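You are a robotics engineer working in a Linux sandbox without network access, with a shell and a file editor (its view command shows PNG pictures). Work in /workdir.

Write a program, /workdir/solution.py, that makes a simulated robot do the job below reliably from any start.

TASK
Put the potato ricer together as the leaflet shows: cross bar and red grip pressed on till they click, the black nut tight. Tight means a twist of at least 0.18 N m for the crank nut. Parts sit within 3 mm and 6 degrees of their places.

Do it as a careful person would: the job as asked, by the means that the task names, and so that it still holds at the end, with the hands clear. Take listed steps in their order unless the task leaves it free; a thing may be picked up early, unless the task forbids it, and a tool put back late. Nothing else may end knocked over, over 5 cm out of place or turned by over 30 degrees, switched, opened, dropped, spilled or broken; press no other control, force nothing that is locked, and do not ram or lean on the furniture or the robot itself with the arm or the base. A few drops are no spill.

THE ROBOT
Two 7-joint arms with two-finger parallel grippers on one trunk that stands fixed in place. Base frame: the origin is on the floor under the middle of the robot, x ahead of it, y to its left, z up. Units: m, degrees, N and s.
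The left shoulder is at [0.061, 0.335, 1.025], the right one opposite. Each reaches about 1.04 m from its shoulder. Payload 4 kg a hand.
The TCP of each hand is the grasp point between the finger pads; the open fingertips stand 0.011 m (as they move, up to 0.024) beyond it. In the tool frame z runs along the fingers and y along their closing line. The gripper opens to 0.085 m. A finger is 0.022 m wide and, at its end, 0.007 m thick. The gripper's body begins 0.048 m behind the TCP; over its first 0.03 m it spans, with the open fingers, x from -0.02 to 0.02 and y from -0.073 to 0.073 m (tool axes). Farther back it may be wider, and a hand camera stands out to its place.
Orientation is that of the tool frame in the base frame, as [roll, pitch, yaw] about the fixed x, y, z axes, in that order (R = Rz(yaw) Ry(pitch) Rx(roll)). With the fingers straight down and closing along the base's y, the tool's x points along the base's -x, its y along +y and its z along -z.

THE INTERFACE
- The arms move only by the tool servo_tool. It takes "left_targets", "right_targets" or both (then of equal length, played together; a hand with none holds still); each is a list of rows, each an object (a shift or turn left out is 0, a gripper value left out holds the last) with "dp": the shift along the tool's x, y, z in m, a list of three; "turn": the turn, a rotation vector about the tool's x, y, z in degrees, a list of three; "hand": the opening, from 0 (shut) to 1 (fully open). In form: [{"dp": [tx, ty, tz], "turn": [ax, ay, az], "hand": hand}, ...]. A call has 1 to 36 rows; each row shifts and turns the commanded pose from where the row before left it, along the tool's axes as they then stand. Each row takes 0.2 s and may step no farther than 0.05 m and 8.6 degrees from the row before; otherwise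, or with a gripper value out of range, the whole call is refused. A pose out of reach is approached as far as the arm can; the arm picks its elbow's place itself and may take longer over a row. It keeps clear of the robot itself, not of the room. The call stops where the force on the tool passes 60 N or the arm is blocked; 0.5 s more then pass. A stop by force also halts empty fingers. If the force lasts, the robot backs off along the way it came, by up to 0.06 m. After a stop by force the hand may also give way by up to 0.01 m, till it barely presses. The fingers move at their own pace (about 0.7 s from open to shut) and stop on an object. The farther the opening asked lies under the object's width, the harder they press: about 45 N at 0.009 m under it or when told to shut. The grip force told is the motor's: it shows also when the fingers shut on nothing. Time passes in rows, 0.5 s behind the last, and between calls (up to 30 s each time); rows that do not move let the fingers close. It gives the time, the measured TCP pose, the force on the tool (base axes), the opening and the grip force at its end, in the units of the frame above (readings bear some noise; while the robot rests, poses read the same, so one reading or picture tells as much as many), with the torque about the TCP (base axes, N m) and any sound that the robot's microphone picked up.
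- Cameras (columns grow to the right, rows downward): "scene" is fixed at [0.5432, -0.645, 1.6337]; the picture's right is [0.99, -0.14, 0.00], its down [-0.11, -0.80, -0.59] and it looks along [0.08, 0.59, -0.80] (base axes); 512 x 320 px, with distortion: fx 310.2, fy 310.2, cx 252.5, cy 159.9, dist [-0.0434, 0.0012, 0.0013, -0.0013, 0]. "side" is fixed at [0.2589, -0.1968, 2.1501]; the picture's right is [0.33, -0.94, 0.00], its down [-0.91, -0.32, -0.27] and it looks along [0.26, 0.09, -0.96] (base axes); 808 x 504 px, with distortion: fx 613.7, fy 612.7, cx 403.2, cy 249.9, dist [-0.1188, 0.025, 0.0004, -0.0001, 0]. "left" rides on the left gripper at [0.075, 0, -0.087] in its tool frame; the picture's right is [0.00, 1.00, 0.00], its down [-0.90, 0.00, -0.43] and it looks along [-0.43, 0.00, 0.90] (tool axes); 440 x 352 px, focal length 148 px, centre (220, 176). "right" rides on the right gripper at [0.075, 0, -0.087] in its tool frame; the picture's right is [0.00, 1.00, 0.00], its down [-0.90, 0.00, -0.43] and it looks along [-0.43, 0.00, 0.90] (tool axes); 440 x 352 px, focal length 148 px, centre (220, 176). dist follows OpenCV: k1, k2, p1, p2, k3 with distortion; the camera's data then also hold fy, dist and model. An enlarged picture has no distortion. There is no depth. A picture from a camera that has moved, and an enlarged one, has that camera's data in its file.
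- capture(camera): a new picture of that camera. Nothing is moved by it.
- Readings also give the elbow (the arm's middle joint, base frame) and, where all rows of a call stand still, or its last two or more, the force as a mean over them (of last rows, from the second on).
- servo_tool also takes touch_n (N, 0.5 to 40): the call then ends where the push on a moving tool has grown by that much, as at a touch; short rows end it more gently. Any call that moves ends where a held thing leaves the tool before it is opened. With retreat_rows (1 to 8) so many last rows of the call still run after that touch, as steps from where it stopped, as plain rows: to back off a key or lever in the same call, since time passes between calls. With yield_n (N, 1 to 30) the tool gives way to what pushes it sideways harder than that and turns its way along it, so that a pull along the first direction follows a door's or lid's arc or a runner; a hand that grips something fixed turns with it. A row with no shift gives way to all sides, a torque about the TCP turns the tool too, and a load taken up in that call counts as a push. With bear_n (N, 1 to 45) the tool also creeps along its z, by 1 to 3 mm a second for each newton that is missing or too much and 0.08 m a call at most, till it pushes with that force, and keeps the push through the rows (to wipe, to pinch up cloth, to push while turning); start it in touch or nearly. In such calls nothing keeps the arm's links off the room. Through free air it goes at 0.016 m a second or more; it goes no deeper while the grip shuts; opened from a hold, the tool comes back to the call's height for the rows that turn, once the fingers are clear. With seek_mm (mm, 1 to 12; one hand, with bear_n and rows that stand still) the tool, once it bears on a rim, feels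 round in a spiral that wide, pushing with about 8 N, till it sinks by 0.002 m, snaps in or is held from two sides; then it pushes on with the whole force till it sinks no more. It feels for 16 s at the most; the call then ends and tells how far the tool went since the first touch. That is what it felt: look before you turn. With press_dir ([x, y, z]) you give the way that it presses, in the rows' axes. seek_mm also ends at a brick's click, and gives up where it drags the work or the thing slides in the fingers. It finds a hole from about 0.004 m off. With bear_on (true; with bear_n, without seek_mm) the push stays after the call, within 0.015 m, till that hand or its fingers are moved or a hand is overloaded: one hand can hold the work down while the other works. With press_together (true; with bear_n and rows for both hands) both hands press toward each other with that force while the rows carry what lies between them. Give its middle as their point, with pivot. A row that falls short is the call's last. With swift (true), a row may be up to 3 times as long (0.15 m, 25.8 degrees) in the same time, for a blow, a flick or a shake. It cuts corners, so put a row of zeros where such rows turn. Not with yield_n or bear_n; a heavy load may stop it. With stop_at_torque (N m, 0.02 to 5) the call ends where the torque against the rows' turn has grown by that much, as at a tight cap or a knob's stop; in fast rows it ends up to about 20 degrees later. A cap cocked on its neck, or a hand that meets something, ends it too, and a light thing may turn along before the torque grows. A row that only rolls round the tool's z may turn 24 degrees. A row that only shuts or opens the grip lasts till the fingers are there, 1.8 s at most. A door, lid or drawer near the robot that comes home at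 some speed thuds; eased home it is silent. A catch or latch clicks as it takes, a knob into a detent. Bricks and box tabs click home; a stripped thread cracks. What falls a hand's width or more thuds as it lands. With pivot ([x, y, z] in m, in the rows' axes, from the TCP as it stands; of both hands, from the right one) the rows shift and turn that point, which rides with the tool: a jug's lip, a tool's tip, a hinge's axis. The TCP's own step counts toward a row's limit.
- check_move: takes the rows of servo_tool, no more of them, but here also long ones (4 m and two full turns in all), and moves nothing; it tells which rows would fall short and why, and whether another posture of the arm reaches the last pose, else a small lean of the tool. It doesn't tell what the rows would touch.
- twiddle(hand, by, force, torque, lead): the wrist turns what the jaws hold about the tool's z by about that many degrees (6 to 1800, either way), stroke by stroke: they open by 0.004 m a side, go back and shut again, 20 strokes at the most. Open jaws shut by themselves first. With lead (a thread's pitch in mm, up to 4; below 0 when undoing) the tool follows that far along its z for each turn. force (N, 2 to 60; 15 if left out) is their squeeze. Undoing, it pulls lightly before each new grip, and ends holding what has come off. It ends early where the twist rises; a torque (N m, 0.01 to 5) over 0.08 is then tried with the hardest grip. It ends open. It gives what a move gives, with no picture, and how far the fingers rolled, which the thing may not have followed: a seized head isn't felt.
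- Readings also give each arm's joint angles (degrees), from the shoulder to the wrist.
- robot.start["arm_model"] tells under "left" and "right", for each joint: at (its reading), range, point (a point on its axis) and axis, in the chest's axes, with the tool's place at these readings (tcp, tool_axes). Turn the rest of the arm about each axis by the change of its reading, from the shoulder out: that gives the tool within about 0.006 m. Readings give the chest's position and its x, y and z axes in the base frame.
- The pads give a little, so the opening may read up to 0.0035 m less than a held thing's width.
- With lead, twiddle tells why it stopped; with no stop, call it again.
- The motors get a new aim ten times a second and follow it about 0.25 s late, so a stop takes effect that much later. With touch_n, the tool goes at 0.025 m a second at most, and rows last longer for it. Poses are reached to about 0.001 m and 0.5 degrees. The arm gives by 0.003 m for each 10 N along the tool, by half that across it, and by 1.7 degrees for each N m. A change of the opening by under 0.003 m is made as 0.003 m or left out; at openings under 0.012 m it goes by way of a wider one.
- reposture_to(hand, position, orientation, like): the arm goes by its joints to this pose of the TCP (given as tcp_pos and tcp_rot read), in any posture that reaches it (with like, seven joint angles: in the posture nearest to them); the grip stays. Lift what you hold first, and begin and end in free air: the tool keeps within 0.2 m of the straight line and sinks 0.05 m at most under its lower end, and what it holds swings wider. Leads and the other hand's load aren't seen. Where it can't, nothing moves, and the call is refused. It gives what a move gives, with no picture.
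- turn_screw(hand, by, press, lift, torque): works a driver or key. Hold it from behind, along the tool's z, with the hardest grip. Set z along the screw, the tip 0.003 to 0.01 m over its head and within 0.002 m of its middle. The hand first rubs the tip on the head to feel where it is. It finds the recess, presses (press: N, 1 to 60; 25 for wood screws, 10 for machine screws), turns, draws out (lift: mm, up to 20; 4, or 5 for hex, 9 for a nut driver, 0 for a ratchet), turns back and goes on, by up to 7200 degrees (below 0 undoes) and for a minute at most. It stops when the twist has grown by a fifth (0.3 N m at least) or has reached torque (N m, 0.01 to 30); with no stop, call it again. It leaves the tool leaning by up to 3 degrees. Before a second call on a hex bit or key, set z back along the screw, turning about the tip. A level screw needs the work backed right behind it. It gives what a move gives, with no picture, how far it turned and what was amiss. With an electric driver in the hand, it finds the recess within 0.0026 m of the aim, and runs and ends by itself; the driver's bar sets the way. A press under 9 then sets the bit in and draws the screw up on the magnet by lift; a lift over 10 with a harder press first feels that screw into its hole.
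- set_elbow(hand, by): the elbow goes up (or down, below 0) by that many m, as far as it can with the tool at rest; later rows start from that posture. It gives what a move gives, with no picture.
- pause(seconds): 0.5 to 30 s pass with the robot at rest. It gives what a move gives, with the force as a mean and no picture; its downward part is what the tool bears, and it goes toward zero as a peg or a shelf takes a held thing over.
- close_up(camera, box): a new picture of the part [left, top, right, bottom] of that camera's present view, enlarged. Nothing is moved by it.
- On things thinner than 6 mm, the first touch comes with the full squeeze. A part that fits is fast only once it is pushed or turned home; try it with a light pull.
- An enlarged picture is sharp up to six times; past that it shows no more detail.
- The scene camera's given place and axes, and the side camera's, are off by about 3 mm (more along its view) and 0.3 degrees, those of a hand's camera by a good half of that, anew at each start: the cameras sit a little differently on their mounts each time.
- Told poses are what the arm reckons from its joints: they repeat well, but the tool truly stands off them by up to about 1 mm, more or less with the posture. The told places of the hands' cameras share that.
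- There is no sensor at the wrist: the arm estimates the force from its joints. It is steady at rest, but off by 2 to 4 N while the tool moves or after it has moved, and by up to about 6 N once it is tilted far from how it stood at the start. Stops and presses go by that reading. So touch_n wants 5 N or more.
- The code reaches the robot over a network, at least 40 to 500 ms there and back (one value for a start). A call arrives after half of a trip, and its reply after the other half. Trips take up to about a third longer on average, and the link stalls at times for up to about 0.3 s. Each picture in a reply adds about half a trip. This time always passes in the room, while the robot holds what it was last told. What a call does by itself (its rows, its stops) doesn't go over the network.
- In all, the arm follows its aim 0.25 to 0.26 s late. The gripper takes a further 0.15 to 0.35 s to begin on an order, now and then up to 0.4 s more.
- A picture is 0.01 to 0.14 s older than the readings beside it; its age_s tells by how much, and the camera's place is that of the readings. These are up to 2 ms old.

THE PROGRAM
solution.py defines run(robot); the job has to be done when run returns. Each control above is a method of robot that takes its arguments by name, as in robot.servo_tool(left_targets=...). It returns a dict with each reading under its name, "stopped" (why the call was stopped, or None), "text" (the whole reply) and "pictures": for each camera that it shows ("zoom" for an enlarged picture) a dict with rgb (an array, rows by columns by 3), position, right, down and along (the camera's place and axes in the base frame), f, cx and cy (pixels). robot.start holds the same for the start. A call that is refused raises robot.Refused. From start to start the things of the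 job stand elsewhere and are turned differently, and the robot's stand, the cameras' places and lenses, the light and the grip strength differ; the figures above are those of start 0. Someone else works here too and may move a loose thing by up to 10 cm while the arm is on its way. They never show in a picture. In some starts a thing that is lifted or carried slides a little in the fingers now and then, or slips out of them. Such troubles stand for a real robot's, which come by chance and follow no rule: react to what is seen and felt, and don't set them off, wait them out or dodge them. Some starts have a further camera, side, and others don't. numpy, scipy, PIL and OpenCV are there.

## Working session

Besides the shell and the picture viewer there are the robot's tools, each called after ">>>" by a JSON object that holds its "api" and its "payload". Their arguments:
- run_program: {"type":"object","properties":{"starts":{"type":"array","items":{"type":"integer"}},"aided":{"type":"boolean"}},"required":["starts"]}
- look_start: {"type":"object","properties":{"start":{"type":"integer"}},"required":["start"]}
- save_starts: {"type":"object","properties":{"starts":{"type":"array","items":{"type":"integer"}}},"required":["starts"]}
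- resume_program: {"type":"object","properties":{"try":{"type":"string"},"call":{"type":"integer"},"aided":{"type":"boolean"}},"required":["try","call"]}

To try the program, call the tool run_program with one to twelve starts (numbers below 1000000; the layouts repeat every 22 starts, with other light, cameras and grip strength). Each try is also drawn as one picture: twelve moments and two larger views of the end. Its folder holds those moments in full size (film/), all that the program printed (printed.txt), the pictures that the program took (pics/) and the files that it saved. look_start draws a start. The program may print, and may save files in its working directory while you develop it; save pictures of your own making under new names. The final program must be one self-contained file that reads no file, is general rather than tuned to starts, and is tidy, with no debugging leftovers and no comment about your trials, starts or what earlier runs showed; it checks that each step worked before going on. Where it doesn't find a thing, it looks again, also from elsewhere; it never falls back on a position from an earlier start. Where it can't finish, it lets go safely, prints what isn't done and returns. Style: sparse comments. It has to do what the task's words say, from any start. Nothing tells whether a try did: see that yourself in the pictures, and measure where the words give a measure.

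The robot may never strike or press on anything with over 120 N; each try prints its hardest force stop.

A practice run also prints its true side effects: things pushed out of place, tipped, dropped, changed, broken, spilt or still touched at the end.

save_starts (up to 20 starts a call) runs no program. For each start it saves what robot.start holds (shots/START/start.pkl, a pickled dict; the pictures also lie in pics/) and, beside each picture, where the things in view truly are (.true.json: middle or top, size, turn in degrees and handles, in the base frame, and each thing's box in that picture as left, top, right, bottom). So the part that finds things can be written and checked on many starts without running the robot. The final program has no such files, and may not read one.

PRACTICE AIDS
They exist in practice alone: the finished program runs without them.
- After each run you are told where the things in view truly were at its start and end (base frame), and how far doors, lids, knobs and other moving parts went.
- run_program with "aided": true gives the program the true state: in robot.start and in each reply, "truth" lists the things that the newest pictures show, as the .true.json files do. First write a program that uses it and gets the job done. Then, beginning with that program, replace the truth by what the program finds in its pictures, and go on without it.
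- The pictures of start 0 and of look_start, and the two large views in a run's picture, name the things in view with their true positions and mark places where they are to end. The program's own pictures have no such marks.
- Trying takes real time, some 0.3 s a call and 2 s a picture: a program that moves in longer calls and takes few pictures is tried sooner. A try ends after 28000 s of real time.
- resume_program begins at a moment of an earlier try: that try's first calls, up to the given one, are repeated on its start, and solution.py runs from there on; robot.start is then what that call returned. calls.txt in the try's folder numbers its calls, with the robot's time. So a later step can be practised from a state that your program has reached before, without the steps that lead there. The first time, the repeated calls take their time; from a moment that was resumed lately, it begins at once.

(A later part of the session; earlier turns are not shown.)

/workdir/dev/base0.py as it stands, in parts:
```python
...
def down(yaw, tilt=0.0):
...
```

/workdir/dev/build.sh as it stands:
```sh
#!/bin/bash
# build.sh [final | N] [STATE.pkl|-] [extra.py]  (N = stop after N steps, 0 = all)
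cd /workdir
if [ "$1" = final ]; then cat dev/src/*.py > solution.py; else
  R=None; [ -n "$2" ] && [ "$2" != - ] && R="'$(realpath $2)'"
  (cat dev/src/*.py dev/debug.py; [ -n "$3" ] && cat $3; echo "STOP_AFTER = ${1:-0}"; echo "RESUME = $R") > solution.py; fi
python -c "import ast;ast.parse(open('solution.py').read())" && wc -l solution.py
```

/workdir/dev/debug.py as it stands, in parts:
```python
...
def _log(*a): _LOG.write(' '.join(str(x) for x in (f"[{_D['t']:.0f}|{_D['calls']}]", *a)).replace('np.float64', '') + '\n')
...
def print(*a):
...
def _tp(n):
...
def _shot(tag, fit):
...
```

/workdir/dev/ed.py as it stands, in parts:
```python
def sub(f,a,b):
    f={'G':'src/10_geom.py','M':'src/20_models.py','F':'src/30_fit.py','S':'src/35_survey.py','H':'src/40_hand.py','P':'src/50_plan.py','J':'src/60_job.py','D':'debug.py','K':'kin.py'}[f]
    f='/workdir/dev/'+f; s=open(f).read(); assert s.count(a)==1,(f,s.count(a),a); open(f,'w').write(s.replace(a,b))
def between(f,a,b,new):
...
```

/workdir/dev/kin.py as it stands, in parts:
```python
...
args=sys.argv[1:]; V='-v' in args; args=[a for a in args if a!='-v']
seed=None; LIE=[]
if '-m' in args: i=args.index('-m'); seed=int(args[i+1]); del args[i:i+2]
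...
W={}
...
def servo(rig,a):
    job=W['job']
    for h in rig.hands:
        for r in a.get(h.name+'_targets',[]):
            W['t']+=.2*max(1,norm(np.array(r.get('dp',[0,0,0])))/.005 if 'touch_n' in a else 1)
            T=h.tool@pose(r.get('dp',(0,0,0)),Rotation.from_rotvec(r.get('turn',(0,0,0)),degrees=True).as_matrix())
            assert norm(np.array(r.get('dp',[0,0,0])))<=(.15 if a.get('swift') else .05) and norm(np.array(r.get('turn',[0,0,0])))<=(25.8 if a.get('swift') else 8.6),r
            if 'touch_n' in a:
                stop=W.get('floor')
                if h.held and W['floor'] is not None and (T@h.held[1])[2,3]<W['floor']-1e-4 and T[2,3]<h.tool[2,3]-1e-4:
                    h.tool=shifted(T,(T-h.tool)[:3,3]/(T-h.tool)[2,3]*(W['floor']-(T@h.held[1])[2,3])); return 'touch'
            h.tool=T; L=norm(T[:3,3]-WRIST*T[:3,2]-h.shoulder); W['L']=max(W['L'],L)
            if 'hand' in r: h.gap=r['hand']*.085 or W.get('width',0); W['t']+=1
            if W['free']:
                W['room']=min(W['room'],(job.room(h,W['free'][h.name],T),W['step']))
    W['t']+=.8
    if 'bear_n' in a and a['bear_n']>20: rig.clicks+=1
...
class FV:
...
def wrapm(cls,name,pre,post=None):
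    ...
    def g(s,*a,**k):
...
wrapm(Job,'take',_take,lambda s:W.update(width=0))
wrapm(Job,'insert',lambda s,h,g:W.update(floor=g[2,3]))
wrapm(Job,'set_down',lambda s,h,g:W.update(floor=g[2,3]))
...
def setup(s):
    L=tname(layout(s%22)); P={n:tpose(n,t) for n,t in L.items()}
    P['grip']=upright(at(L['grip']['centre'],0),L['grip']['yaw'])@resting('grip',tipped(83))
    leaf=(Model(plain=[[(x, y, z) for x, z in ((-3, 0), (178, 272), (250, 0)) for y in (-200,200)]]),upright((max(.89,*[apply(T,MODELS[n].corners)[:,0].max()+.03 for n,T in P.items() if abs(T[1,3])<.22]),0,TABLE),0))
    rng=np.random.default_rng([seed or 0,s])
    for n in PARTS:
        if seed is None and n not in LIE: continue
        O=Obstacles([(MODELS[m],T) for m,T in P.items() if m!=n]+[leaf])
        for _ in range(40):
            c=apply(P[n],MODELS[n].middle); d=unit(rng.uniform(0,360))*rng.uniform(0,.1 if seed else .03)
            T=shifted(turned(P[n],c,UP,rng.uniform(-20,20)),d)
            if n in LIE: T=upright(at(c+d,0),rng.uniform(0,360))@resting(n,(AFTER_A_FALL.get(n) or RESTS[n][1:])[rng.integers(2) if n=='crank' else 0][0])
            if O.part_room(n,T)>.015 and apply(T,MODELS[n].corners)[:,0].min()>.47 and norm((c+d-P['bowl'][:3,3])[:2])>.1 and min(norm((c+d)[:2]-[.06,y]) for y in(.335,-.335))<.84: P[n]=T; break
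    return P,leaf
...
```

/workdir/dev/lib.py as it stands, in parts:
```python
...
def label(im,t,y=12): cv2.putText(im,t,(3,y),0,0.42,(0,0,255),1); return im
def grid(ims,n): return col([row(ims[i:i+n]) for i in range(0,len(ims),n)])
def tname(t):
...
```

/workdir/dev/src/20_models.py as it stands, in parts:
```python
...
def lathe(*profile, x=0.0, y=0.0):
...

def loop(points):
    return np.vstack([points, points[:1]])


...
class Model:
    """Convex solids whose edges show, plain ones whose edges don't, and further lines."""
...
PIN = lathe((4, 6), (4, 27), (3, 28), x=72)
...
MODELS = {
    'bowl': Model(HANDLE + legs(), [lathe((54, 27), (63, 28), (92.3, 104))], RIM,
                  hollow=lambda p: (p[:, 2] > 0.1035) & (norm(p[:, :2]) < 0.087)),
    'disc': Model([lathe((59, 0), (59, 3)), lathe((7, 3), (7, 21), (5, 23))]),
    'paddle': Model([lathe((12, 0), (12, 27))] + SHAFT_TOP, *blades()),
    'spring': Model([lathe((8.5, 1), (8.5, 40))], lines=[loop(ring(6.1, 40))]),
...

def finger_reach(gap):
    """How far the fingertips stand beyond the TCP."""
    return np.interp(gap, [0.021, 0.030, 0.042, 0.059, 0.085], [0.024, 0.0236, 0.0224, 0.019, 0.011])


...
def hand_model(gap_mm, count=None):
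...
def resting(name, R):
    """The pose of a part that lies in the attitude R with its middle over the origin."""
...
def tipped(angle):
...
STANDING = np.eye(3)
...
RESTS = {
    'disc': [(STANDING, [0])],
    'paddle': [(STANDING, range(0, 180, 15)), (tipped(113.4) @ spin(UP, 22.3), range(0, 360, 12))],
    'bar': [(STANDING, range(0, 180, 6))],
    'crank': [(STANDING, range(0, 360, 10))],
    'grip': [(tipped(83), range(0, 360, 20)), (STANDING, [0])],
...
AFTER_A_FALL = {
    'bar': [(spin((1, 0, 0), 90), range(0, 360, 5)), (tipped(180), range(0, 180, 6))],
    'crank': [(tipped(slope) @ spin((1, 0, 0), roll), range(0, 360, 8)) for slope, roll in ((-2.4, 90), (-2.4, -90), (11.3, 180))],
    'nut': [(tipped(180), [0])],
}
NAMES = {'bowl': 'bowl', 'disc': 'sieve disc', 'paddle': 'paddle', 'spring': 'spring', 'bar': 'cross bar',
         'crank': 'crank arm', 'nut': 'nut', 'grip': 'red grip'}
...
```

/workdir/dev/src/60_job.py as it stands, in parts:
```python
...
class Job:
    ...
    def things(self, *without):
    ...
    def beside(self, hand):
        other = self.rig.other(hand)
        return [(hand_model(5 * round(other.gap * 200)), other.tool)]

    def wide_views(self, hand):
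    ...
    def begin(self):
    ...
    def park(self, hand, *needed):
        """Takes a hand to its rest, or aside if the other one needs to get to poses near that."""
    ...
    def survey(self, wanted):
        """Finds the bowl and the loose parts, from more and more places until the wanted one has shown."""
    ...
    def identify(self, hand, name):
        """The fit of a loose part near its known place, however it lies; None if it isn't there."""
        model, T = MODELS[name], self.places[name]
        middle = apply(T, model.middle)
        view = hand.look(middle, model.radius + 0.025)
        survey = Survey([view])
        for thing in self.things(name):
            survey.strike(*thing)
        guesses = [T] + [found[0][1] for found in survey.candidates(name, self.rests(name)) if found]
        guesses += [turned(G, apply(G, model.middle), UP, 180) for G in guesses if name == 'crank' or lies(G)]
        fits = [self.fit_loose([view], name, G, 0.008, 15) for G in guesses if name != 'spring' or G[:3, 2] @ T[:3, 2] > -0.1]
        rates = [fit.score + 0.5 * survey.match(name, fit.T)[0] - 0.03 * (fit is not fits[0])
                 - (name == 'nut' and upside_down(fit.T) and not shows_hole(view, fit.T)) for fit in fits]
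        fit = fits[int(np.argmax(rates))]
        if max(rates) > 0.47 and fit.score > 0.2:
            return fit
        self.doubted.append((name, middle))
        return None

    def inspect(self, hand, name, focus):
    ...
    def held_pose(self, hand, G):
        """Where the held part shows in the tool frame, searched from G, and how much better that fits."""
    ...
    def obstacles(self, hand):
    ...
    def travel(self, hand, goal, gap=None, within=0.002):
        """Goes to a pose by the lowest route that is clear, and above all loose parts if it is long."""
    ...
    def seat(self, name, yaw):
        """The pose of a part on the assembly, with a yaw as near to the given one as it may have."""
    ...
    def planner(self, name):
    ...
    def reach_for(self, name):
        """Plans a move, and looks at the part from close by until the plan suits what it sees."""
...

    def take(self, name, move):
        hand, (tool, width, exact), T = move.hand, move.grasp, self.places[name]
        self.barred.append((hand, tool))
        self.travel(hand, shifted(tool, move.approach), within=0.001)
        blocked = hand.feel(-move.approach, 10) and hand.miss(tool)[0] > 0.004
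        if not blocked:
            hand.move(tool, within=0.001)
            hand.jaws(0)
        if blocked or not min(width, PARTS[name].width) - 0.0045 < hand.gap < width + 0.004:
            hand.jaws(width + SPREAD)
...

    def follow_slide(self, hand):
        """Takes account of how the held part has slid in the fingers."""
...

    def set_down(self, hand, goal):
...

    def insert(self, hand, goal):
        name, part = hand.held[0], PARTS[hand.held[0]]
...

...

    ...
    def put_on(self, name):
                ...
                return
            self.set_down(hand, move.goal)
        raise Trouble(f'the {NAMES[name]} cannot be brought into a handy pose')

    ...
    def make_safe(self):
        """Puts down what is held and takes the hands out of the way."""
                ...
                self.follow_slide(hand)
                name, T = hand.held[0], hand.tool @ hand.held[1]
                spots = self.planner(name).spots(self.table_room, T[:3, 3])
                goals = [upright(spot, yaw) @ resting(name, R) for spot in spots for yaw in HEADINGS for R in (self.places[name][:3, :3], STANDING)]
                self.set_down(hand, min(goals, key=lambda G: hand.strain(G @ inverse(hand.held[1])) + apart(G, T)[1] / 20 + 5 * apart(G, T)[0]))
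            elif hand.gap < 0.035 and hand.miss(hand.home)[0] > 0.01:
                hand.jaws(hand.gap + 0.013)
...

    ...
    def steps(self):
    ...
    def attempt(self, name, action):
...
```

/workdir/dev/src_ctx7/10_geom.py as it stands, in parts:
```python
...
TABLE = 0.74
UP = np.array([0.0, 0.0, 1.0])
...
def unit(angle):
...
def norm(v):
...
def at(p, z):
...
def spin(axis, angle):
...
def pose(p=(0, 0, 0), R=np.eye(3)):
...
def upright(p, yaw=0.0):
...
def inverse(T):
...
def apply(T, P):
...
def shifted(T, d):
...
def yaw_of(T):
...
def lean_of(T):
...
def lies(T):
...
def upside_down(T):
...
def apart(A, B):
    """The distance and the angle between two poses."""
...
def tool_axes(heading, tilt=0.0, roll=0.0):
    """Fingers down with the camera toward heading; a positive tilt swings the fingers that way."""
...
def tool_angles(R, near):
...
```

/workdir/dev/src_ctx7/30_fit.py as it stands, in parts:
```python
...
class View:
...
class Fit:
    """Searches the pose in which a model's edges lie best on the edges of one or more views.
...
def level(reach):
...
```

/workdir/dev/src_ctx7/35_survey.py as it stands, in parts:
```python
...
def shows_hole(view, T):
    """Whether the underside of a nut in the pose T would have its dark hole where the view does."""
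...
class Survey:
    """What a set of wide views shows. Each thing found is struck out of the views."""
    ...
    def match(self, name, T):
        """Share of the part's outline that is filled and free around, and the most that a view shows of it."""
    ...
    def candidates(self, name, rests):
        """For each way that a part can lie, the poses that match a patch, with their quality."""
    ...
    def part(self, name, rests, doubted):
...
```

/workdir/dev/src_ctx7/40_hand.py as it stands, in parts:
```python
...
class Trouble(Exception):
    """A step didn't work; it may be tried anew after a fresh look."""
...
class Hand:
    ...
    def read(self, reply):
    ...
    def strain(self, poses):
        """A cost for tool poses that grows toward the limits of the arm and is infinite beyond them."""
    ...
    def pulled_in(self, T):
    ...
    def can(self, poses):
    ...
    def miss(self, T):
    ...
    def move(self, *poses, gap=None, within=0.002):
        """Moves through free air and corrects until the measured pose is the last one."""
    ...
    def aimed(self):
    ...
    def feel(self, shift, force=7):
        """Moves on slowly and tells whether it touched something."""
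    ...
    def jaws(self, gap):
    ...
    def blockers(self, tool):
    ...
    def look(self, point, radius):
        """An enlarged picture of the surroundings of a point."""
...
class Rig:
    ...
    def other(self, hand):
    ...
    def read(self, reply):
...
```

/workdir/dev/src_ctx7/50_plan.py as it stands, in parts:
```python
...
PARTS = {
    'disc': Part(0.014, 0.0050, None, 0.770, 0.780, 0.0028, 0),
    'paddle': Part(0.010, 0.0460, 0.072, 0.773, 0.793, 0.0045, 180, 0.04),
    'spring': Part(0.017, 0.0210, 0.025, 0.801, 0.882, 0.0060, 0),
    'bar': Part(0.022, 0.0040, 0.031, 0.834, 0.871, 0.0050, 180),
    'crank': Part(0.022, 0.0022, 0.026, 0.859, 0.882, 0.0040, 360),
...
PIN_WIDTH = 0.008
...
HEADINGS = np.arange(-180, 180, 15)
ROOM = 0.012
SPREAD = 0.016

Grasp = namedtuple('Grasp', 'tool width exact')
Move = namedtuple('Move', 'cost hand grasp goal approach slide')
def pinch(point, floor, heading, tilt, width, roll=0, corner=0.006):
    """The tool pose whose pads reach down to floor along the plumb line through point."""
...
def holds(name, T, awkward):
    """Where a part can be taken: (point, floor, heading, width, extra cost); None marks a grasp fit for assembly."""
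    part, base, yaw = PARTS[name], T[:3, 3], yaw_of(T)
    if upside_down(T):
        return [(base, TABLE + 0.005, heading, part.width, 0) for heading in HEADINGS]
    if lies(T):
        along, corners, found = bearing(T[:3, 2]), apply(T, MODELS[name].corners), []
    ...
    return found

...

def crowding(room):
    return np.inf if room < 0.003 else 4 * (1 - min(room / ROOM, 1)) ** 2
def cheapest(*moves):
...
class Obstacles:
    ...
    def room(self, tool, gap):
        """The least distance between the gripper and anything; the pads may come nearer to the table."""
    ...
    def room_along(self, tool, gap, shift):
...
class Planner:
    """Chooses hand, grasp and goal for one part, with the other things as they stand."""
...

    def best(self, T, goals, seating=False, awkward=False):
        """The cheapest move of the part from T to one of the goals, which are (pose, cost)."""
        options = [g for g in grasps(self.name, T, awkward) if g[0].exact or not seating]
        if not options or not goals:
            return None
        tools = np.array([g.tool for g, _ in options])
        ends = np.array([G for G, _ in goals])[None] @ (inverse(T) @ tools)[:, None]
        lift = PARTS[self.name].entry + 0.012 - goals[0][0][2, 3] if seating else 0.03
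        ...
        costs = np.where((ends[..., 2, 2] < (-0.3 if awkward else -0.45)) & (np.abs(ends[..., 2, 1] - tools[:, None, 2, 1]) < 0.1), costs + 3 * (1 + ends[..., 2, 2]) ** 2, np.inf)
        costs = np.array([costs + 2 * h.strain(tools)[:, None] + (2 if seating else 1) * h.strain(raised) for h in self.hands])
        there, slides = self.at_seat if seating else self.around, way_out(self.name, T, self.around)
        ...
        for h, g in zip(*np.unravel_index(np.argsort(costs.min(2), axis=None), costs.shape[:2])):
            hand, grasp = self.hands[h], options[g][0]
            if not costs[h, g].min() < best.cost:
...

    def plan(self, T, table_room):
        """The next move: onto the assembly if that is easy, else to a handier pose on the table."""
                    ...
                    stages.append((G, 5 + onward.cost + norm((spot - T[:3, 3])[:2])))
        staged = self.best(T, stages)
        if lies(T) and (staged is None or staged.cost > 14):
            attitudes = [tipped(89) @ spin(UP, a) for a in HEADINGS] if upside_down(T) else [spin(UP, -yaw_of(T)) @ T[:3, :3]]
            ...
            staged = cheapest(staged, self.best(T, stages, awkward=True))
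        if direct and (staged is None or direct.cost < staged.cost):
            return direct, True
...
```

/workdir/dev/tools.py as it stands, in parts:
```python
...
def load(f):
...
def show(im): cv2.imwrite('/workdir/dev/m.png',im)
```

```bash
cd /workdir/dev && cat > t_ud2.py <<'E'
from lib import *
import json,os
def pic(f):
    d=json.load(open(f[:-4]+'.json')); d['rgb']=cv2.imread(f)[...,::-1].copy(); return d
P='../runs/047_start103/pics/'
def arc(r,z,a0,a1,x=0): return [at(r*unit(a)+[x,0,0],z) for a in np.linspace(a0,a1,12)]
TOPS=[Model(plain=[lathe((1,0),(1,1))],lines=[arc(11,24,-55,55),arc(11,24,125,235)]),
      Model(plain=[lathe((10.8,14),(10.8,24))],lines=[arc(11,z,a-55,a+55) for z in(14,24) for a in (0,180)]),
      Model(plain=[lathe((10.8,14),(10.8,24))],lines=[arc(10.7,z,a-55,a+55) for z in(24,) for a in (0,180)])]
def stat(vs,T):
    f=Fit(vs[:1],MODELS['bar'],T,level(.008),[(UP,15)])
    f=Fit(vs,MODELS['bar'],f.T,level(.002),[(UP,3)])
    return [Fit([v],M,f.T,level(r)).score for v in vs for M in TOPS for r in (.001,)]
o=[]
for k in (156,240,308,342,420,492,564,631):
    vs=[View(pic(P+f'{j}_zoom.png')) for j in (k,k+1)]; s=Survey(vs[:1])
    T=next(s.candidates('bar',RESTS['bar']))[0][1]
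    o.append(stat(vs,T))
print(np.round(o,2))
o=[];ims=[]
for f in sorted(glob.glob('../runs/0[234]*/dbg_*insp_bar.pkl')):
    d=pickle.load(open(f,'rb')); t=tname(d['truth']).get('bar')
    if not t or t['tilt']>5 or len(d['views'])<2: continue
    vs=[View(x) for x in d['views']]; h=min(d['hands'],key=lambda h:norm(h[0][:3,3]-vs[0].eye))
    for v in vs: v.blockers=[(hand_model(round(h[1]*1000),11),h[0])]
    o.append(stat(vs,d['T'])); ims.append((o[-1][3],f,vs))
print(len(o)); print(np.percentile(o,[0,5,25,50],axis=0).round(2))
ims.sort(key=lambda x:x[0])
show(grid([label(v.rgb[...,::-1].copy(),f'{s:.2f} {f[8:22]}') for s,f,vs in ims[:4] for v in vs],4))
E
python t_ud2.py
```

```text
[[0.2  0.18 0.18 0.13 0.1  0.12]
 [0.11 0.09 0.14 0.09 0.04 0.05]
 [0.1  0.11 0.11 0.14 0.09 0.15]
 [0.07 0.07 0.05 0.09 0.1  0.06]
 [0.08 0.07 0.07 0.09 0.1  0.08]
 [0.11 0.1  0.13 0.12 0.08 0.11]
 [0.06 0.04 0.04 0.04 0.04 0.04]
 [0.09 0.08 0.08 0.1  0.1  0.08]]
65
[[0.27 0.25 0.28 0.   0.   0.  ]
 [0.29 0.29 0.32 0.42 0.31 0.42]
 [0.37 0.36 0.38 0.51 0.43 0.49]
 [0.41 0.39 0.42 0.56 0.49 0.57]]
```

View /workdir/dev/m.png

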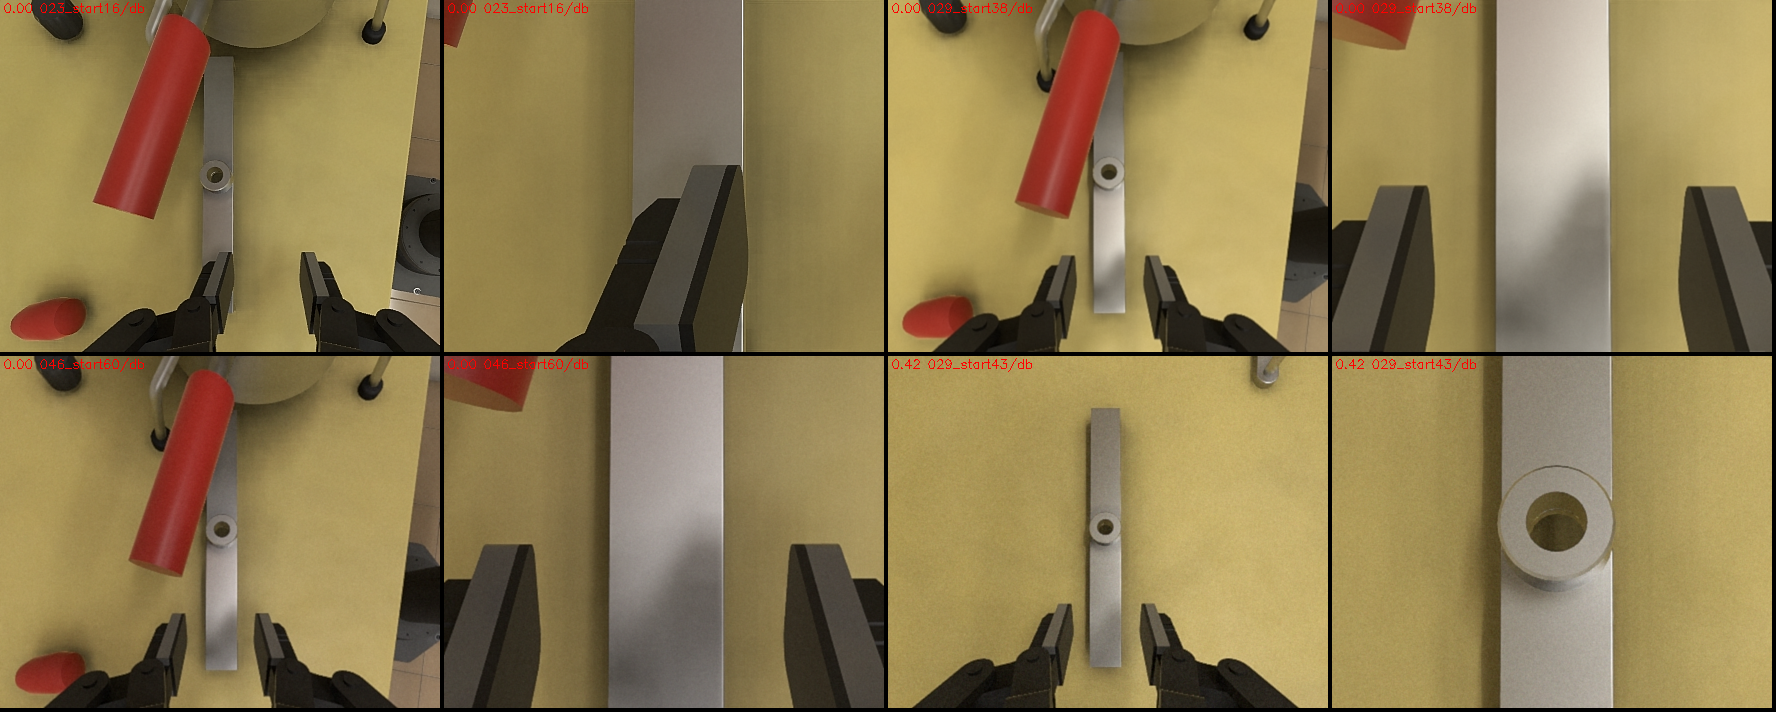

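```bash
cd /workdir/dev && cat > e_tmp.py <<'E'
from ed import *
sub(M,"""def loop(points):""","""def arc(radius, z, start, end):
    return [at(radius * unit(a), z) for a in np.linspace(start, end, 12)]


def loop(points):""")
sub(M,"""

def finger_reach(gap):""","""# What stands out on the upper side of the parts whose outline is the same upside down.
TOPS = {
    'bar': Model(plain=[lathe((10, 14), (10, 24))], lines=[arc(11, 24, -55, 55), arc(11, 24, 125, 235)]),
    'crank': Model([PIN]),
}


def finger_reach(gap):""")
sub(J,"""        rates = [fit.score + 0.5 * survey.match(name, fit.T)[0] - 0.03 * (fit is not fits[0])
                 - (name == 'nut' and upside_down(fit.T) and not shows_hole(view, fit.T)) for fit in fits]
        fit = fits[int(np.argmax(rates))]
        if max(rates) > 0.47 and fit.score > 0.2:
            return fit
        self.doubted.append((name, middle))
        return None
""","""        rated = [(fit.score + 0.5 * survey.match(name, fit.T)[0] - 0.03 * (fit is not fits[0]), fit) for fit in fits]
        rated.sort(key=lambda r: -r[0])
        rate, fit = next((r for r in rated if self.right_side(hand, name, r[1], [f for _, f in rated])), (0, None))
        if rate > 0.47 and fit.score > 0.2:
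            return fit
        self.doubted.append((name, middle))
        return None

    def right_side(self, hand, name, fit, fits):
        \"\"\"Whether a fit turns up the side that shows; the outline doesn't tell that.\"\"\"
        if name == 'nut':
            return not upside_down(fit.T) or shows_hole(fit.views[0], fit.T)
        T = next((f.T for f in fits if not lies(f.T)), None)
        if name not in TOPS or T is None or not any(upside_down(f.T) for f in fits) or 20 < lean_of(fit.T) < 150:
            return True
        top = Fit([hand.look(apply(T, TOPS[name].middle), 0.025)], TOPS[name], T, level(0.002), others=self.things(name))
        return (top.score > 0.26) != upside_down(fit.T)
""")
sub(J,"""        return [(hand_model(5 * round(other.gap * 200)), other.tool)]
""","""        return [(hand_model(5 * round(other.gap * 200)), other.tool)] + other.blockers(other.tool)[1:]
""")
between(J,"    def take(self, name, move):","    def follow_slide(",'''    def grasp(self, hand, name, grasp, approach):
        (tool, width, _), T = grasp, self.places[name]
        self.barred.append((hand, tool))
        self.travel(hand, shifted(tool, approach), None if abs(hand.gap - width - SPREAD) < 0.003 else width + SPREAD, 0.001)
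        blocked = hand.feel(-approach, 10) and hand.miss(tool)[0] > 0.004
        if not blocked:
            hand.move(tool, within=0.001)
            hand.jaws(0)
        if blocked or not min(width, PARTS[name].width) - 0.0045 < hand.gap < width + 0.004:
            hand.jaws(width + SPREAD)
            hand.move(shifted(tool, approach))
            raise Trouble(f"the fingers {'touched something above' if blocked else 'missed'} the {NAMES[name]}")
        self.barred.pop()
        G = inverse(hand.tool) @ T
        G[1, 3] = (inverse(tool) @ T)[1, 3]
        hand.held = (name, G)
        self.shown = self.held_pose(hand, G)[0]

    def take(self, name, move):
        hand = move.hand
        self.grasp(hand, name, move.grasp, move.approach)
        if norm(move.slide):
            hand.move(shifted(hand.aimed(), 0.002 * UP))
            if hand.feel(move.slide, 9):
                raise Trouble(f'the {NAMES[name]} is caught')
        hand.move(shifted(hand.aimed(), 0.025 * UP), within=0.005)

    def hand_over(self, giver, goal):
        """Turns a part over: the other hand takes it from the opposite side and sets it down."""
        name, taker = giver.held[0], self.rig.other(giver)
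        self.travel(giver, goal @ inverse(giver.held[1]))
        self.follow_slide(giver)
        T = giver.tool @ giver.held[1]
        tool = min(receptions(name, T), key=lambda tool: taker.strain(tool) + 9 * (not taker.can([tool])))
        self.places[name], lying = T, self.places[name]
        try:
            self.grasp(taker, name, Grasp(tool, PARTS[name].width, False), -0.06 * tool[:3, 2])
        finally:
            self.places[name] = resting(name, STANDING) if taker.held else lying
        giver.held = None
        giver.jaws(giver.gap + SPREAD)
        giver.move(shifted(giver.aimed(), -0.06 * giver.tool[:3, 2]), within=0.005)
        self.park(giver, taker.tool)
        self.put_down(taker)

''')
sub(J,"""    def insert(self, hand, goal):""",'''    def put_down(self, hand):
        """Sets the held part on a free spot, as it lay or upright."""
        name, T = hand.held[0], hand.tool @ hand.held[1]
        spots = self.planner(name).spots(self.table_room, T[:3, 3])
        goals = [upright(spot, yaw) @ resting(name, R) for spot in spots for yaw in HEADINGS for R in (self.places[name][:3, :3], STANDING)]

        def cost(goal):
            tool = goal @ inverse(hand.held[1])
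            return hand.strain(tool) + 20 * (tool[2, 2] > -0.3) + apart(goal, T)[1] / 20 + 5 * apart(goal, T)[0]

        self.set_down(hand, min(goals, key=cost))

    def insert(self, hand, goal):''')
between(J,"                name, T = hand.held[0], hand.tool @ hand.held[1]\n                spots","            elif hand.gap < 0.035","                self.put_down(hand)\n")
sub(J,"""            self.set_down(hand, move.goal)
        raise""","""            if move.goal[2, 3] > PASSING - 0.05:
                self.hand_over(hand, move.goal)
            else:
                self.set_down(hand, move.goal)
        raise""")
sub(P,"SPREAD = 0.016\n","SPREAD = 0.016\nPASSING = 1.02\n")
sub(P,"""    if upside_down(T):
        return [(base, TABLE + 0.005, heading, part.width, 0) for heading in HEADINGS]
""","""    if upside_down(T) and part.period:
        spots, width = ([(x, 0, 12.5) for x in (-50, 50)], part.width) if name == 'bar' else ([(50, 0, 3)], 0.016)
        return [(p, p[2] - 0.009, yaw + a, width, 0) for p in apply(T, np.array(spots) / 1000) for a in (0, 180)]
    if upside_down(T):
        return [(base, TABLE + 0.005, heading, part.width, 0) for heading in HEADINGS]
""")
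sub(P,"""def crowding(room):""",'''def receptions(name, T):
    """The tool poses that take a long part by its hub, from its upper side, while it is held on end."""
    tools = [T @ pinch((0, 0, 0), PARTS[name].floor + 0.001, heading, tilt, PARTS[name].width) for heading in (0, 180) for tilt in (25, -25)]
    return sorted(tools, key=lambda tool: tool[2, 2])[:2]


def crowding(room):''')
sub(P,"""    def best(self, T, goals, seating=False, awkward=False):""","""    def best(self, T, goals, seating=False, awkward=False, hands=None):""")
sub(P,"""        if not options or not goals:
            return None
        tools =""","""        if not options or not goals:
            return None
        hands = hands or self.hands
        tools =""")
sub(P,"h.strain(raised) for h in self.hands])","h.strain(raised) for h in hands])")
sub(P,"hand, grasp = self.hands[h], options[g][0]","hand, grasp = hands[h], options[g][0]")
sub(P,"""    def plan(self, T, table_room):""",'''    def offer(self, T, spots, awkward):
        """The move that holds a long part on end over a free spot, with its upper side toward the other hand."""
        moves = []
        for giver, taker in (self.hands, self.hands[::-1]):
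            poses = [upright(at(spot, PASSING), 90 * giver.side) @ pose(R=tipped(100) @ spin(UP, a)) for spot in spots for a in (0, 180)]
            goals = [(G, taker.strain(np.array(receptions(self.name, G))).max()) for G in poses]
            moves.append(self.best(T, goals, awkward=awkward, hands=[giver]))
        return cheapest(*moves)

    def plan(self, T, table_room):''')
between(P,"        staged = self.best(T, stages)\n","        if direct and (staged is None","""        long_and_over = upside_down(T) and PARTS[self.name].period
        staged = self.offer(T, spots, False) or self.offer(T, spots, True) if long_and_over else self.best(T, stages)
        if lies(T) and not long_and_over and (staged is None or staged.cost > 14):
            attitudes = [tipped(89) @ spin(UP, a) for a in HEADINGS] if upside_down(T) else [spin(UP, -yaw_of(T)) @ T[:3, :3]]
            lying, turns = [resting(self.name, R) for R in attitudes], []
            for spot, yaw in itertools.product(spots, range(0, 360, 45)):
                onward = self.best(upright(spot, yaw) @ lying[0], stages)
                if onward:
                    turns += [(upright(spot, yaw) @ L, 5 + onward.cost + norm((spot - T[:3, 3])[:2])) for L in lying]
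            staged, stages = cheapest(staged, self.best(T, turns)), turns
        if staged is None or staged.cost > 20:
            staged = cheapest(staged, self.best(T, stages, awkward=True))
""")
sub(K,"(AFTER_A_FALL.get(n) or RESTS[n][1:])[rng.integers(2) if n=='crank' else 0][0])","(AFTER_A_FALL.get(n) or RESTS[n][1:])[-1 if OVER else rng.integers(2) if n=='crank' else 0][0])")
sub(K,"seed=None; LIE=[]","seed=None; LIE=[]; OVER='-o' in args; args=[a for a in args if a!='-o']")
sub(K,"wrapm(Job,'insert'","wrapm(Job,'hand_over',lambda s,h,g:W.update(width=.022,floor=None,o=W['o']+f' HO{g[1,3]:.2f}'),lambda s:W.update(width=0))\nwrapm(Job,'insert'")
E
python e_tmp.py && python kin.py -o -l bar,crank 0 1 2 3 4 5 6 7 2>&1 | cut -c1-330
```

```text
 0 |di r10:1 |pa r10:0 |sp r10:0 |ba r30:4s HO-0.30 l40:11 r10:1 |cr l-20:3 HO0.10 l20:1 |nu r10:0 [r7 180] |gr l40:17 l-20:7 l10:0 |bo || room 11 press L0.730 t455 cpu9
 1 |di l10:0 |pa r10:1 |sp r20:0 |ba l-20:3 HO-0.14 l10:1 |cr l10:3 HO0.18 l10:1 |nu r20:0 [l0 210] |gr l40:8 l20:0 |bo || room 0 crank L0.710 t411 cpu6
 2 |di r-0:0 |pa r10:0 |sp r10:0 |ba l20:3 HO0.34 r-0:1 |cr l10:5 HO0.10 l20:1 |nu r-0:0 [r7 260] |gr l-0:14 l-20:7 l10:0 |bo || room 11 press L0.736 t427 cpu8
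 3 |di r10:1 |pa r10:0 |sp r10:0 |ba l20:3 HO0.30 r20:2 |cr l-20:3 HO-0.10 l10:1 |nu r10:0 [l0 200] |gr l20:14 l40:7 l10:0 |bo || room 4 bar L0.732 t413 cpu8
 4 |di r10:1 |pa r10:0 |sp r10:0 |ba r20:3 HO-0.24 l20:2 |cr l10:2 HO0.10 l20:1 |nu r10:0 [l0 200] |gr r65:26 r-20:7 r-0:0 |bo || room 3 grip L0.732 t437 cpu13
 5 |di r-0:0 |pa r10:0 |sp r10:0 |ba r30:4 HO-0.34 l20:2 |cr l10:3 HO0.10 l20:1 |nu r40:4 [r7 240] |gr l-30:8 l20:0 |bo || room 11 press L0.725 t416 cpu6
 6 |di r10:0 |pa r10:0 |sp r20:0 |ba r20:3s HO-0.24 l10:2 |cr l-10:3 HO-0.14 l10:1 |nu l10:0 [l0 210] |gr l30:16 r-20:7 l-0:0 |bo || room 5 crank L0.725 t447 cpu10
 7 |di r-0:0 |pa r10:0 |sp r10:0 |ba l-20:3s HO-0.22 r10:1 |cr l30:3 HO0.16 r10:1 |nu r30:1 [l0 210] |gr l-0:12 l-20:7 l-0:0 |bo || room 0 crank L0.728 t423 cpu9
```

```bash
cd /workdir/dev && cat > e_tmp.py <<'E'
from ed import *
s=open('src/50_plan.py').read(); i=s.index("    def offer(self")
open('src/50_plan.py','w').write(s[:i]+'''    def offering(self, T, spots):
        """The move that holds a long part on end over a free spot, with its upper side toward the other hand."""
        moves = []
        for awkward, (giver, taker) in itertools.product((False, True), (self.hands, self.hands[::-1])):
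            poses = [upright(at(spot, PASSING), 90 * giver.side) @ pose(R=tipped(100) @ spin(UP, a)) for spot in spots for a in (0, 180)]
            goals = [(G, 10 * awkward + taker.strain(np.array(receptions(self.name, G))).max()) for G in poses]
            moves.append(self.best(T, goals, awkward=awkward, hands=[giver]))
        return cheapest(*moves)

    def staging(self, T, spots):
        """The move to a pose on the table from which the part is nearer to being put on."""
        standing, stages = resting(self.name, STANDING), []
        for spot in spots:
            onward = None
            for yaw in HEADINGS:
                G = upright(spot, yaw) @ standing
                if onward is None or PARTS[self.name].period and yaw % 30 == 0:
                    onward = self.best(G, self.seats, seating=True) or False
                if onward and (yaw % 30 == 0 or not PARTS[self.name].period):
                    stages.append((G, 5 + onward.cost + norm((spot - T[:3, 3])[:2])))
        staged = self.best(T, stages)
        if lies(T) and (staged is None or staged.cost > 14):
            attitudes = [tipped(89) @ spin(UP, a) for a in HEADINGS] if upside_down(T) else [spin(UP, -yaw_of(T)) @ T[:3, :3]]
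            lying, turns = [resting(self.name, R) for R in attitudes], []
            for spot, yaw in itertools.product(spots, range(0, 360, 45)):
                onward = self.best(upright(spot, yaw) @ lying[0], stages)
                if onward:
                    turns += [(upright(spot, yaw) @ L, 5 + onward.cost + norm((spot - T[:3, 3])[:2])) for L in lying]
            staged, stages = cheapest(staged, self.best(T, turns)), turns
        if staged is None or staged.cost > 20:
            staged = cheapest(staged, self.best(T, stages, awkward=True))
        return staged

    def plan(self, T, table_room):
        """The next move: onto the assembly if that is easy, else to a handier pose."""
        direct = None if lies(T) else self.best(T, self.seats, seating=True)
        if direct and direct.cost < 7:
            return direct, True
        spots = self.spots(table_room, T[:3, 3])
        staged = self.offering(T, spots) if upside_down(T) and PARTS[self.name].period else self.staging(T, spots)
        if direct and (staged is None or direct.cost < staged.cost):
            return direct, True
        if staged is None:
            raise Trouble(f'no hand can get at the {NAMES[self.name]}')
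        return staged, False
''')
sub(K,"W['room']=min(W['room'],(job.room(h,W['free'][h.name],T),W['step']))","rm=job.room(h,W['free'][h.name],T); W['room']=min(W['room'],(rm,W['step']))\n                if V and rm<.003: builtins.print('tight',W['step'],h.name,bool(h.held),round(rm,4),T[:3,3],tool_angles(T[:3,:3],0).round())")
E
python e_tmp.py && python kin.py -v -o -l bar,crank 1 7 2>&1 | cut -c1-230 | grep -v "^\(disc\|padd\|spri\|nut\|grip\)"
```

```text
bar [0.6057 0.353  0.7688] [ 46. -20.   0.] [ 0.6  -0.14  1.02] [-90.  60.   0.]
bar [ 0.5995 -0.1392  0.7695] [-60.  10.   0.] [0.6509 0.0688 0.834 ] [-95.  10.   0.]
crank [0.6696 0.5025 0.7773] [-60.  10.   0.] [0.54 0.18 1.02] [ 90. -59.  -0.]
tight crank right True 0.0021 [ 0.5517 -0.1308  0.8087] [ 75. -25.  -0.]
tight crank right True 0.0 [ 0.5517 -0.1308  0.7896] [ 75. -25.  -0.]
tight crank right False 0.0021 [ 0.5517 -0.1308  0.8087] [ 75. -25.  -0.]
crank [ 0.5513 -0.1324  0.7677] [-105.   10.   -0.] [0.6509 0.0688 0.859 ] [-9. 10.  0.]
 1 |di l10:0 |pa r10:1 |sp r20:0 |ba l-20:3 HO-0.14 l10:1 |cr l10:3 HO0.18 l10:1 |nu r20:0 [l0 210] |gr l40:8 l20:0 |bo || room 0 crank L0.710 t411 cpu5
bar [0.6122 0.3439 0.7688] [ 85. -20.   0.] [ 0.62 -0.22  1.02] [-90.  60.  -0.]
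bar [ 0.6195 -0.2192  0.7695] [-60.  10.   0.] [0.6254 0.0222 0.834 ] [89. 10.  0.]
crank [0.754  0.3304 0.7781] [-7. 30.  0.] [0.54 0.16 1.02] [ 90. -61.   0.]
tight crank right True 0.0 [ 0.5696 -0.1042  0.8129] [ 75. -25.  -0.]
tight crank right True 0.0 [ 0.5696 -0.1042  0.7896] [ 75. -25.  -0.]
crank [ 0.5687 -0.1076  0.7677] [75. 10.  0.] [0.6254 0.0222 0.859 ] [-29.  10.   0.]
 7 |di r-0:0 |pa r10:0 |sp r10:0 |ba l-20:3s HO-0.22 r10:1 |cr l30:3 HO0.16 r10:1 |nu r30:1 [l0 210] |gr l-0:12 l-20:7 l-0:0 |bo || room 0 crank L0.728 t423 cpu8
```

```bash
cd /workdir/dev && cat > e_tmp.py <<'E'
from ed import *
between(J,"    def put_down(self, hand):","    def insert(self",'''    def put_down(self, hand):
        """Sets the held part on a free spot, as it lay or upright."""
        (name, G), obstacles = hand.held, self.obstacles(hand)
        T = hand.tool @ G
        spots = self.planner(name).spots(self.table_room, T[:3, 3])
        goals = [upright(spot, yaw) @ resting(name, R) for spot in spots for yaw in HEADINGS for R in (self.places[name][:3, :3], STANDING)]

        def cost(goal):
            tool = goal @ inverse(G)
            cramped = crowding(obstacles.room_along(tool, hand.gap + 0.013, 0.03 * UP))
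            return hand.strain(tool) + 20 * (tool[2, 2] > -0.3) + 3 * min(cramped, 9) + apart(goal, T)[1] / 20 + 5 * apart(goal, T)[0]

        self.set_down(hand, min(goals, key=cost))

''')
E
python e_tmp.py && python kin.py -o -l bar,crank 2>&1 | cut -c1-250 | sed 's/|di.*|ba/|ba/; s/|nu.*||/||/'
```

```text
 0 |ba r30:4s HO-0.30 l40:11 r10:1 |cr l-20:3 HO0.10 l20:1 || room 11 press L0.730 t455 cpu9
 1 |ba l-20:3 HO-0.14 l10:1 |cr l10:3 HO0.18 l10:0 || room 11 press L0.710 t412 cpu5
 2 |ba l20:3 HO0.34 r-0:1 |cr l10:5 HO0.10 l20:1 || room 11 press L0.736 t427 cpu7
 3 |ba l20:3 HO0.30 r20:2 |cr l-20:3 HO-0.10 r20:2 || room 11 press L0.732 t409 cpu7
 4 |ba r20:3 HO-0.24 l20:2 |cr l10:2 HO0.10 l20:1 || room 3 grip L0.732 t437 cpu12
 5 |ba r30:4 HO-0.34 l20:2 |cr l10:3 HO0.10 l20:1 || room 11 press L0.725 t416 cpu5
 6 |ba r20:3s HO-0.24 l10:2 |cr l-10:3 HO-0.14 r20:2 || room 6 grip L0.725 t440 cpu9
 7 |ba l-20:3s HO-0.22 r10:1 |cr l30:3 HO0.16 l10:0 || room 4 crank L0.728 t426 cpu8
 8 |ba l20:3 HO0.14 r20:2 |cr l10:2 HO0.10 l30:1 || room 11 press L0.736 t433 cpu6
 9 |ba l-20:3 HO-0.14 l10:1 |cr l10:2 HO0.18 l10:0 || room 11 press L0.725 t408 cpu5
10 |ba l-20:3 HO-0.18 l20:1 |cr l-20:2 HO-0.10 l10:0 || room 11 press L0.719 t447 cpu7
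11 |ba l20:3 HO0.20 l20:1 |cr l30:3 HO0.14 l20:0 || room 8 crank L0.725 t427 cpu6
12 |ba l-20:3 HO-0.22 l20:1 |cr l30:3 HO0.12 l10:0 || room 5 crank L0.725 t430 cpu7
13 |ba l-20:3 HO-0.14 l30:2 |cr r10:2 HO-0.06 l10:1 || room 11 press L0.728 t434 cpu6
14 |ba l-20:3 HO-0.12 l10:1 |cr l-30R:20 HO-0.10 l10:0 || room 11 press L0.724 t410 cpu5
15 |ba r20:10 HO-0.26 l30:2 |cr l30:3 HO0.14 l10:0 || room 11 press L0.739 t412 cpu5
16 |ba l20:3s HO0.28 r-0:1 |cr l-20:3 HO-0.22 r-0:1 || room 11 press L0.730 t429 cpu9
17 |ba l-20:3 HO-0.18 l20:2 |cr l-20:2 HO-0.14 l20:1 || room 11 press L0.729 t410 cpu5
18 |ba l-20:3 HO-0.18 r20:2 |cr l30:3 HO0.04 l10:0 || room 11 press L0.729 t404 cpu4
19 |ba r20:3 HO-0.26 l30:3 |cr l10:2 HO0.14 l10:1 || room 11 press L0.729 t426 cpu5
20 |ba l30:4 HO0.32 r20:1 |cr l10:2 HO0.10 l10:0 || room 11 press L0.730 t417 cpu6
21 |ba l20:3 HO0.32 r-0:1 |cr l10:2 HO0.02 l20:1 || room 11 press L0.722 t408 cpu5
```

```bash
cd /workdir
cat > dev/x7.py <<'E'
def preset(job, names):
    job.begin(); job.survey('bowl'); job.begin = lambda: None
    for n in names:
        job.places[n] = job.seat(n, _tp(n)[1] if _tp(n) else 0); job.fitted.append(n)
def photograph(job, name):
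    job.survey('bowl'); c, yaw, tilt, z = _tp(name); _log('PHOTO', name, c, yaw, tilt, z)
    def shots(hand):
        for r in (MODELS[name].radius + 0.025, 0.045):
            v = hand.look(c, r); _shot('x_' + name, Fit([v], MODELS[name], upright(at(c, TABLE)), level(.003)))
    hand = job.hands[int(c[1] < 0)]; shots(hand)
    for tl, h, hd in ((22, 0.10, 0), (10, 0.07, 60 * hand.side)):
        tool = pose(at(c, TABLE + h), tool_axes(hd, tl)); eye = apply(tool, hand.mount)
        job.travel(hand, hand.pulled_in(shifted(tool, at(c - eye, 0) * (1 if tl > 15 else 0.6))), 0.04); shots(hand)
    job.park(hand)
def flip_crank(job):
    g = globals(); over = AFTER_A_FALL['crank'][-1][0]; U = resting('crank', over); keep = (receptions, STANDING, Planner.plan)
    def rec(name, T):
        tools = [T @ inverse(U) @ pinch(p, f, h, t, w) for p, f, h, w, _ in holds('crank', U, False) for t in (30, -30)]
        return sorted(tools, key=lambda tool: tool[2, 2])[:2]
    def plan(s, T, room):
        moves = []
        for giver, taker in (s.hands, s.hands[::-1]):
            poses = [upright(at(p, PASSING), -90 * giver.side) @ pose(R=tipped(88) @ spin(UP, a)) for p in s.spots(room, T[:3, 3]) for a in (0, 180)]
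            moves.append(s.best(T, [(G, taker.strain(np.array(rec('', G))).max()) for G in poses], hands=[giver]))
        return cheapest(*moves), False
    job.survey('crank'); Planner.plan = plan; hs = holds
    g['holds'] = lambda n, T, a: [h for h in hs(n, T, a) if h[3] != PIN_WIDTH]
    move, _ = job.reach_for('crank'); job.take('crank', move)
    g['receptions'], g['STANDING'] = rec, over; P = PARTS['crank']; PARTS['crank'] = P._replace(width=0.016)
    try: job.hand_over(move.hand, move.goal)
    finally: g['receptions'], g['STANDING'], Planner.plan = keep; PARTS['crank'] = P; g['holds'] = hs
def experiment(job):
    def run():
        preset(job, ['disc', 'paddle', 'spring']); job.rig.fallen.add('bar')
        for step in job.steps()[3:5]: job.attempt(*step[1:])
        flip_crank(job); job.make_safe(); _log('FLIPPED'); photograph(job, 'crank')
    job.run = run
E
dev/build.sh 0 shots/103/start.pkl dev/x7.py
```

```text
2108 solution.py
```

>>> {"api": "resume_program", "payload": {"try": "047_start103", "call": 126, "aided": true}}

```text
start 103: the program ran to its end; ended at 503 s after 236 calls; force stops 0; side effects: none; picture: runs/049_start103/film.png
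truly, at the start (base frame, m): ricer bowl middle [0.711, -0.01, 0.792], turned 180.0 degrees; sieve disc middle [0.579, -0.216, 0.751], turned -59.0 degrees; pressing paddle middle [0.737, -0.179, 0.794], turned 0.0 degrees; coil spring middle [0.667, -0.356, 0.76], turned 5.0 degrees; crank arm middle [0.714, 0.279, 0.754], turned -29.0 degrees; cross bar middle [0.67, 0.141, 0.752], turned 173.0 degrees; crank nut middle [0.566, -0.33, 0.749], turned 164.0 degrees; crank grip middle [0.66, 0.39, 0.753], turned -137.0 degrees
truly, at the end (base frame, m): ricer bowl middle [0.705, -0.011, 0.792], turned 180.0 degrees; sieve disc middle [0.655, -0.019, 0.781], turned -46.0 degrees; pressing paddle middle [0.655, -0.019, 0.827], turned -33.0 degrees; coil spring middle [0.656, -0.018, 0.822], turned 32.0 degrees; crank arm middle [0.579, 0.14, 0.747], turned -31.0 degrees; cross bar middle [0.655, -0.02, 0.845], turned 0.0 degrees; crank nut middle [0.566, -0.33, 0.749], turned 164.0 degrees; crank grip middle [0.66, 0.39, 0.753], turned -137.0 degrees
[235] Trying again: something slipped out of the right hand.
[304] Trying again: the fingers missed the cross bar.
[503] c-p 2 n-p -163 c-b 149 n [ 0.566 -0.33 ] 0.74 tilt 168 clicks 1 twist 0 cpu 38
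```

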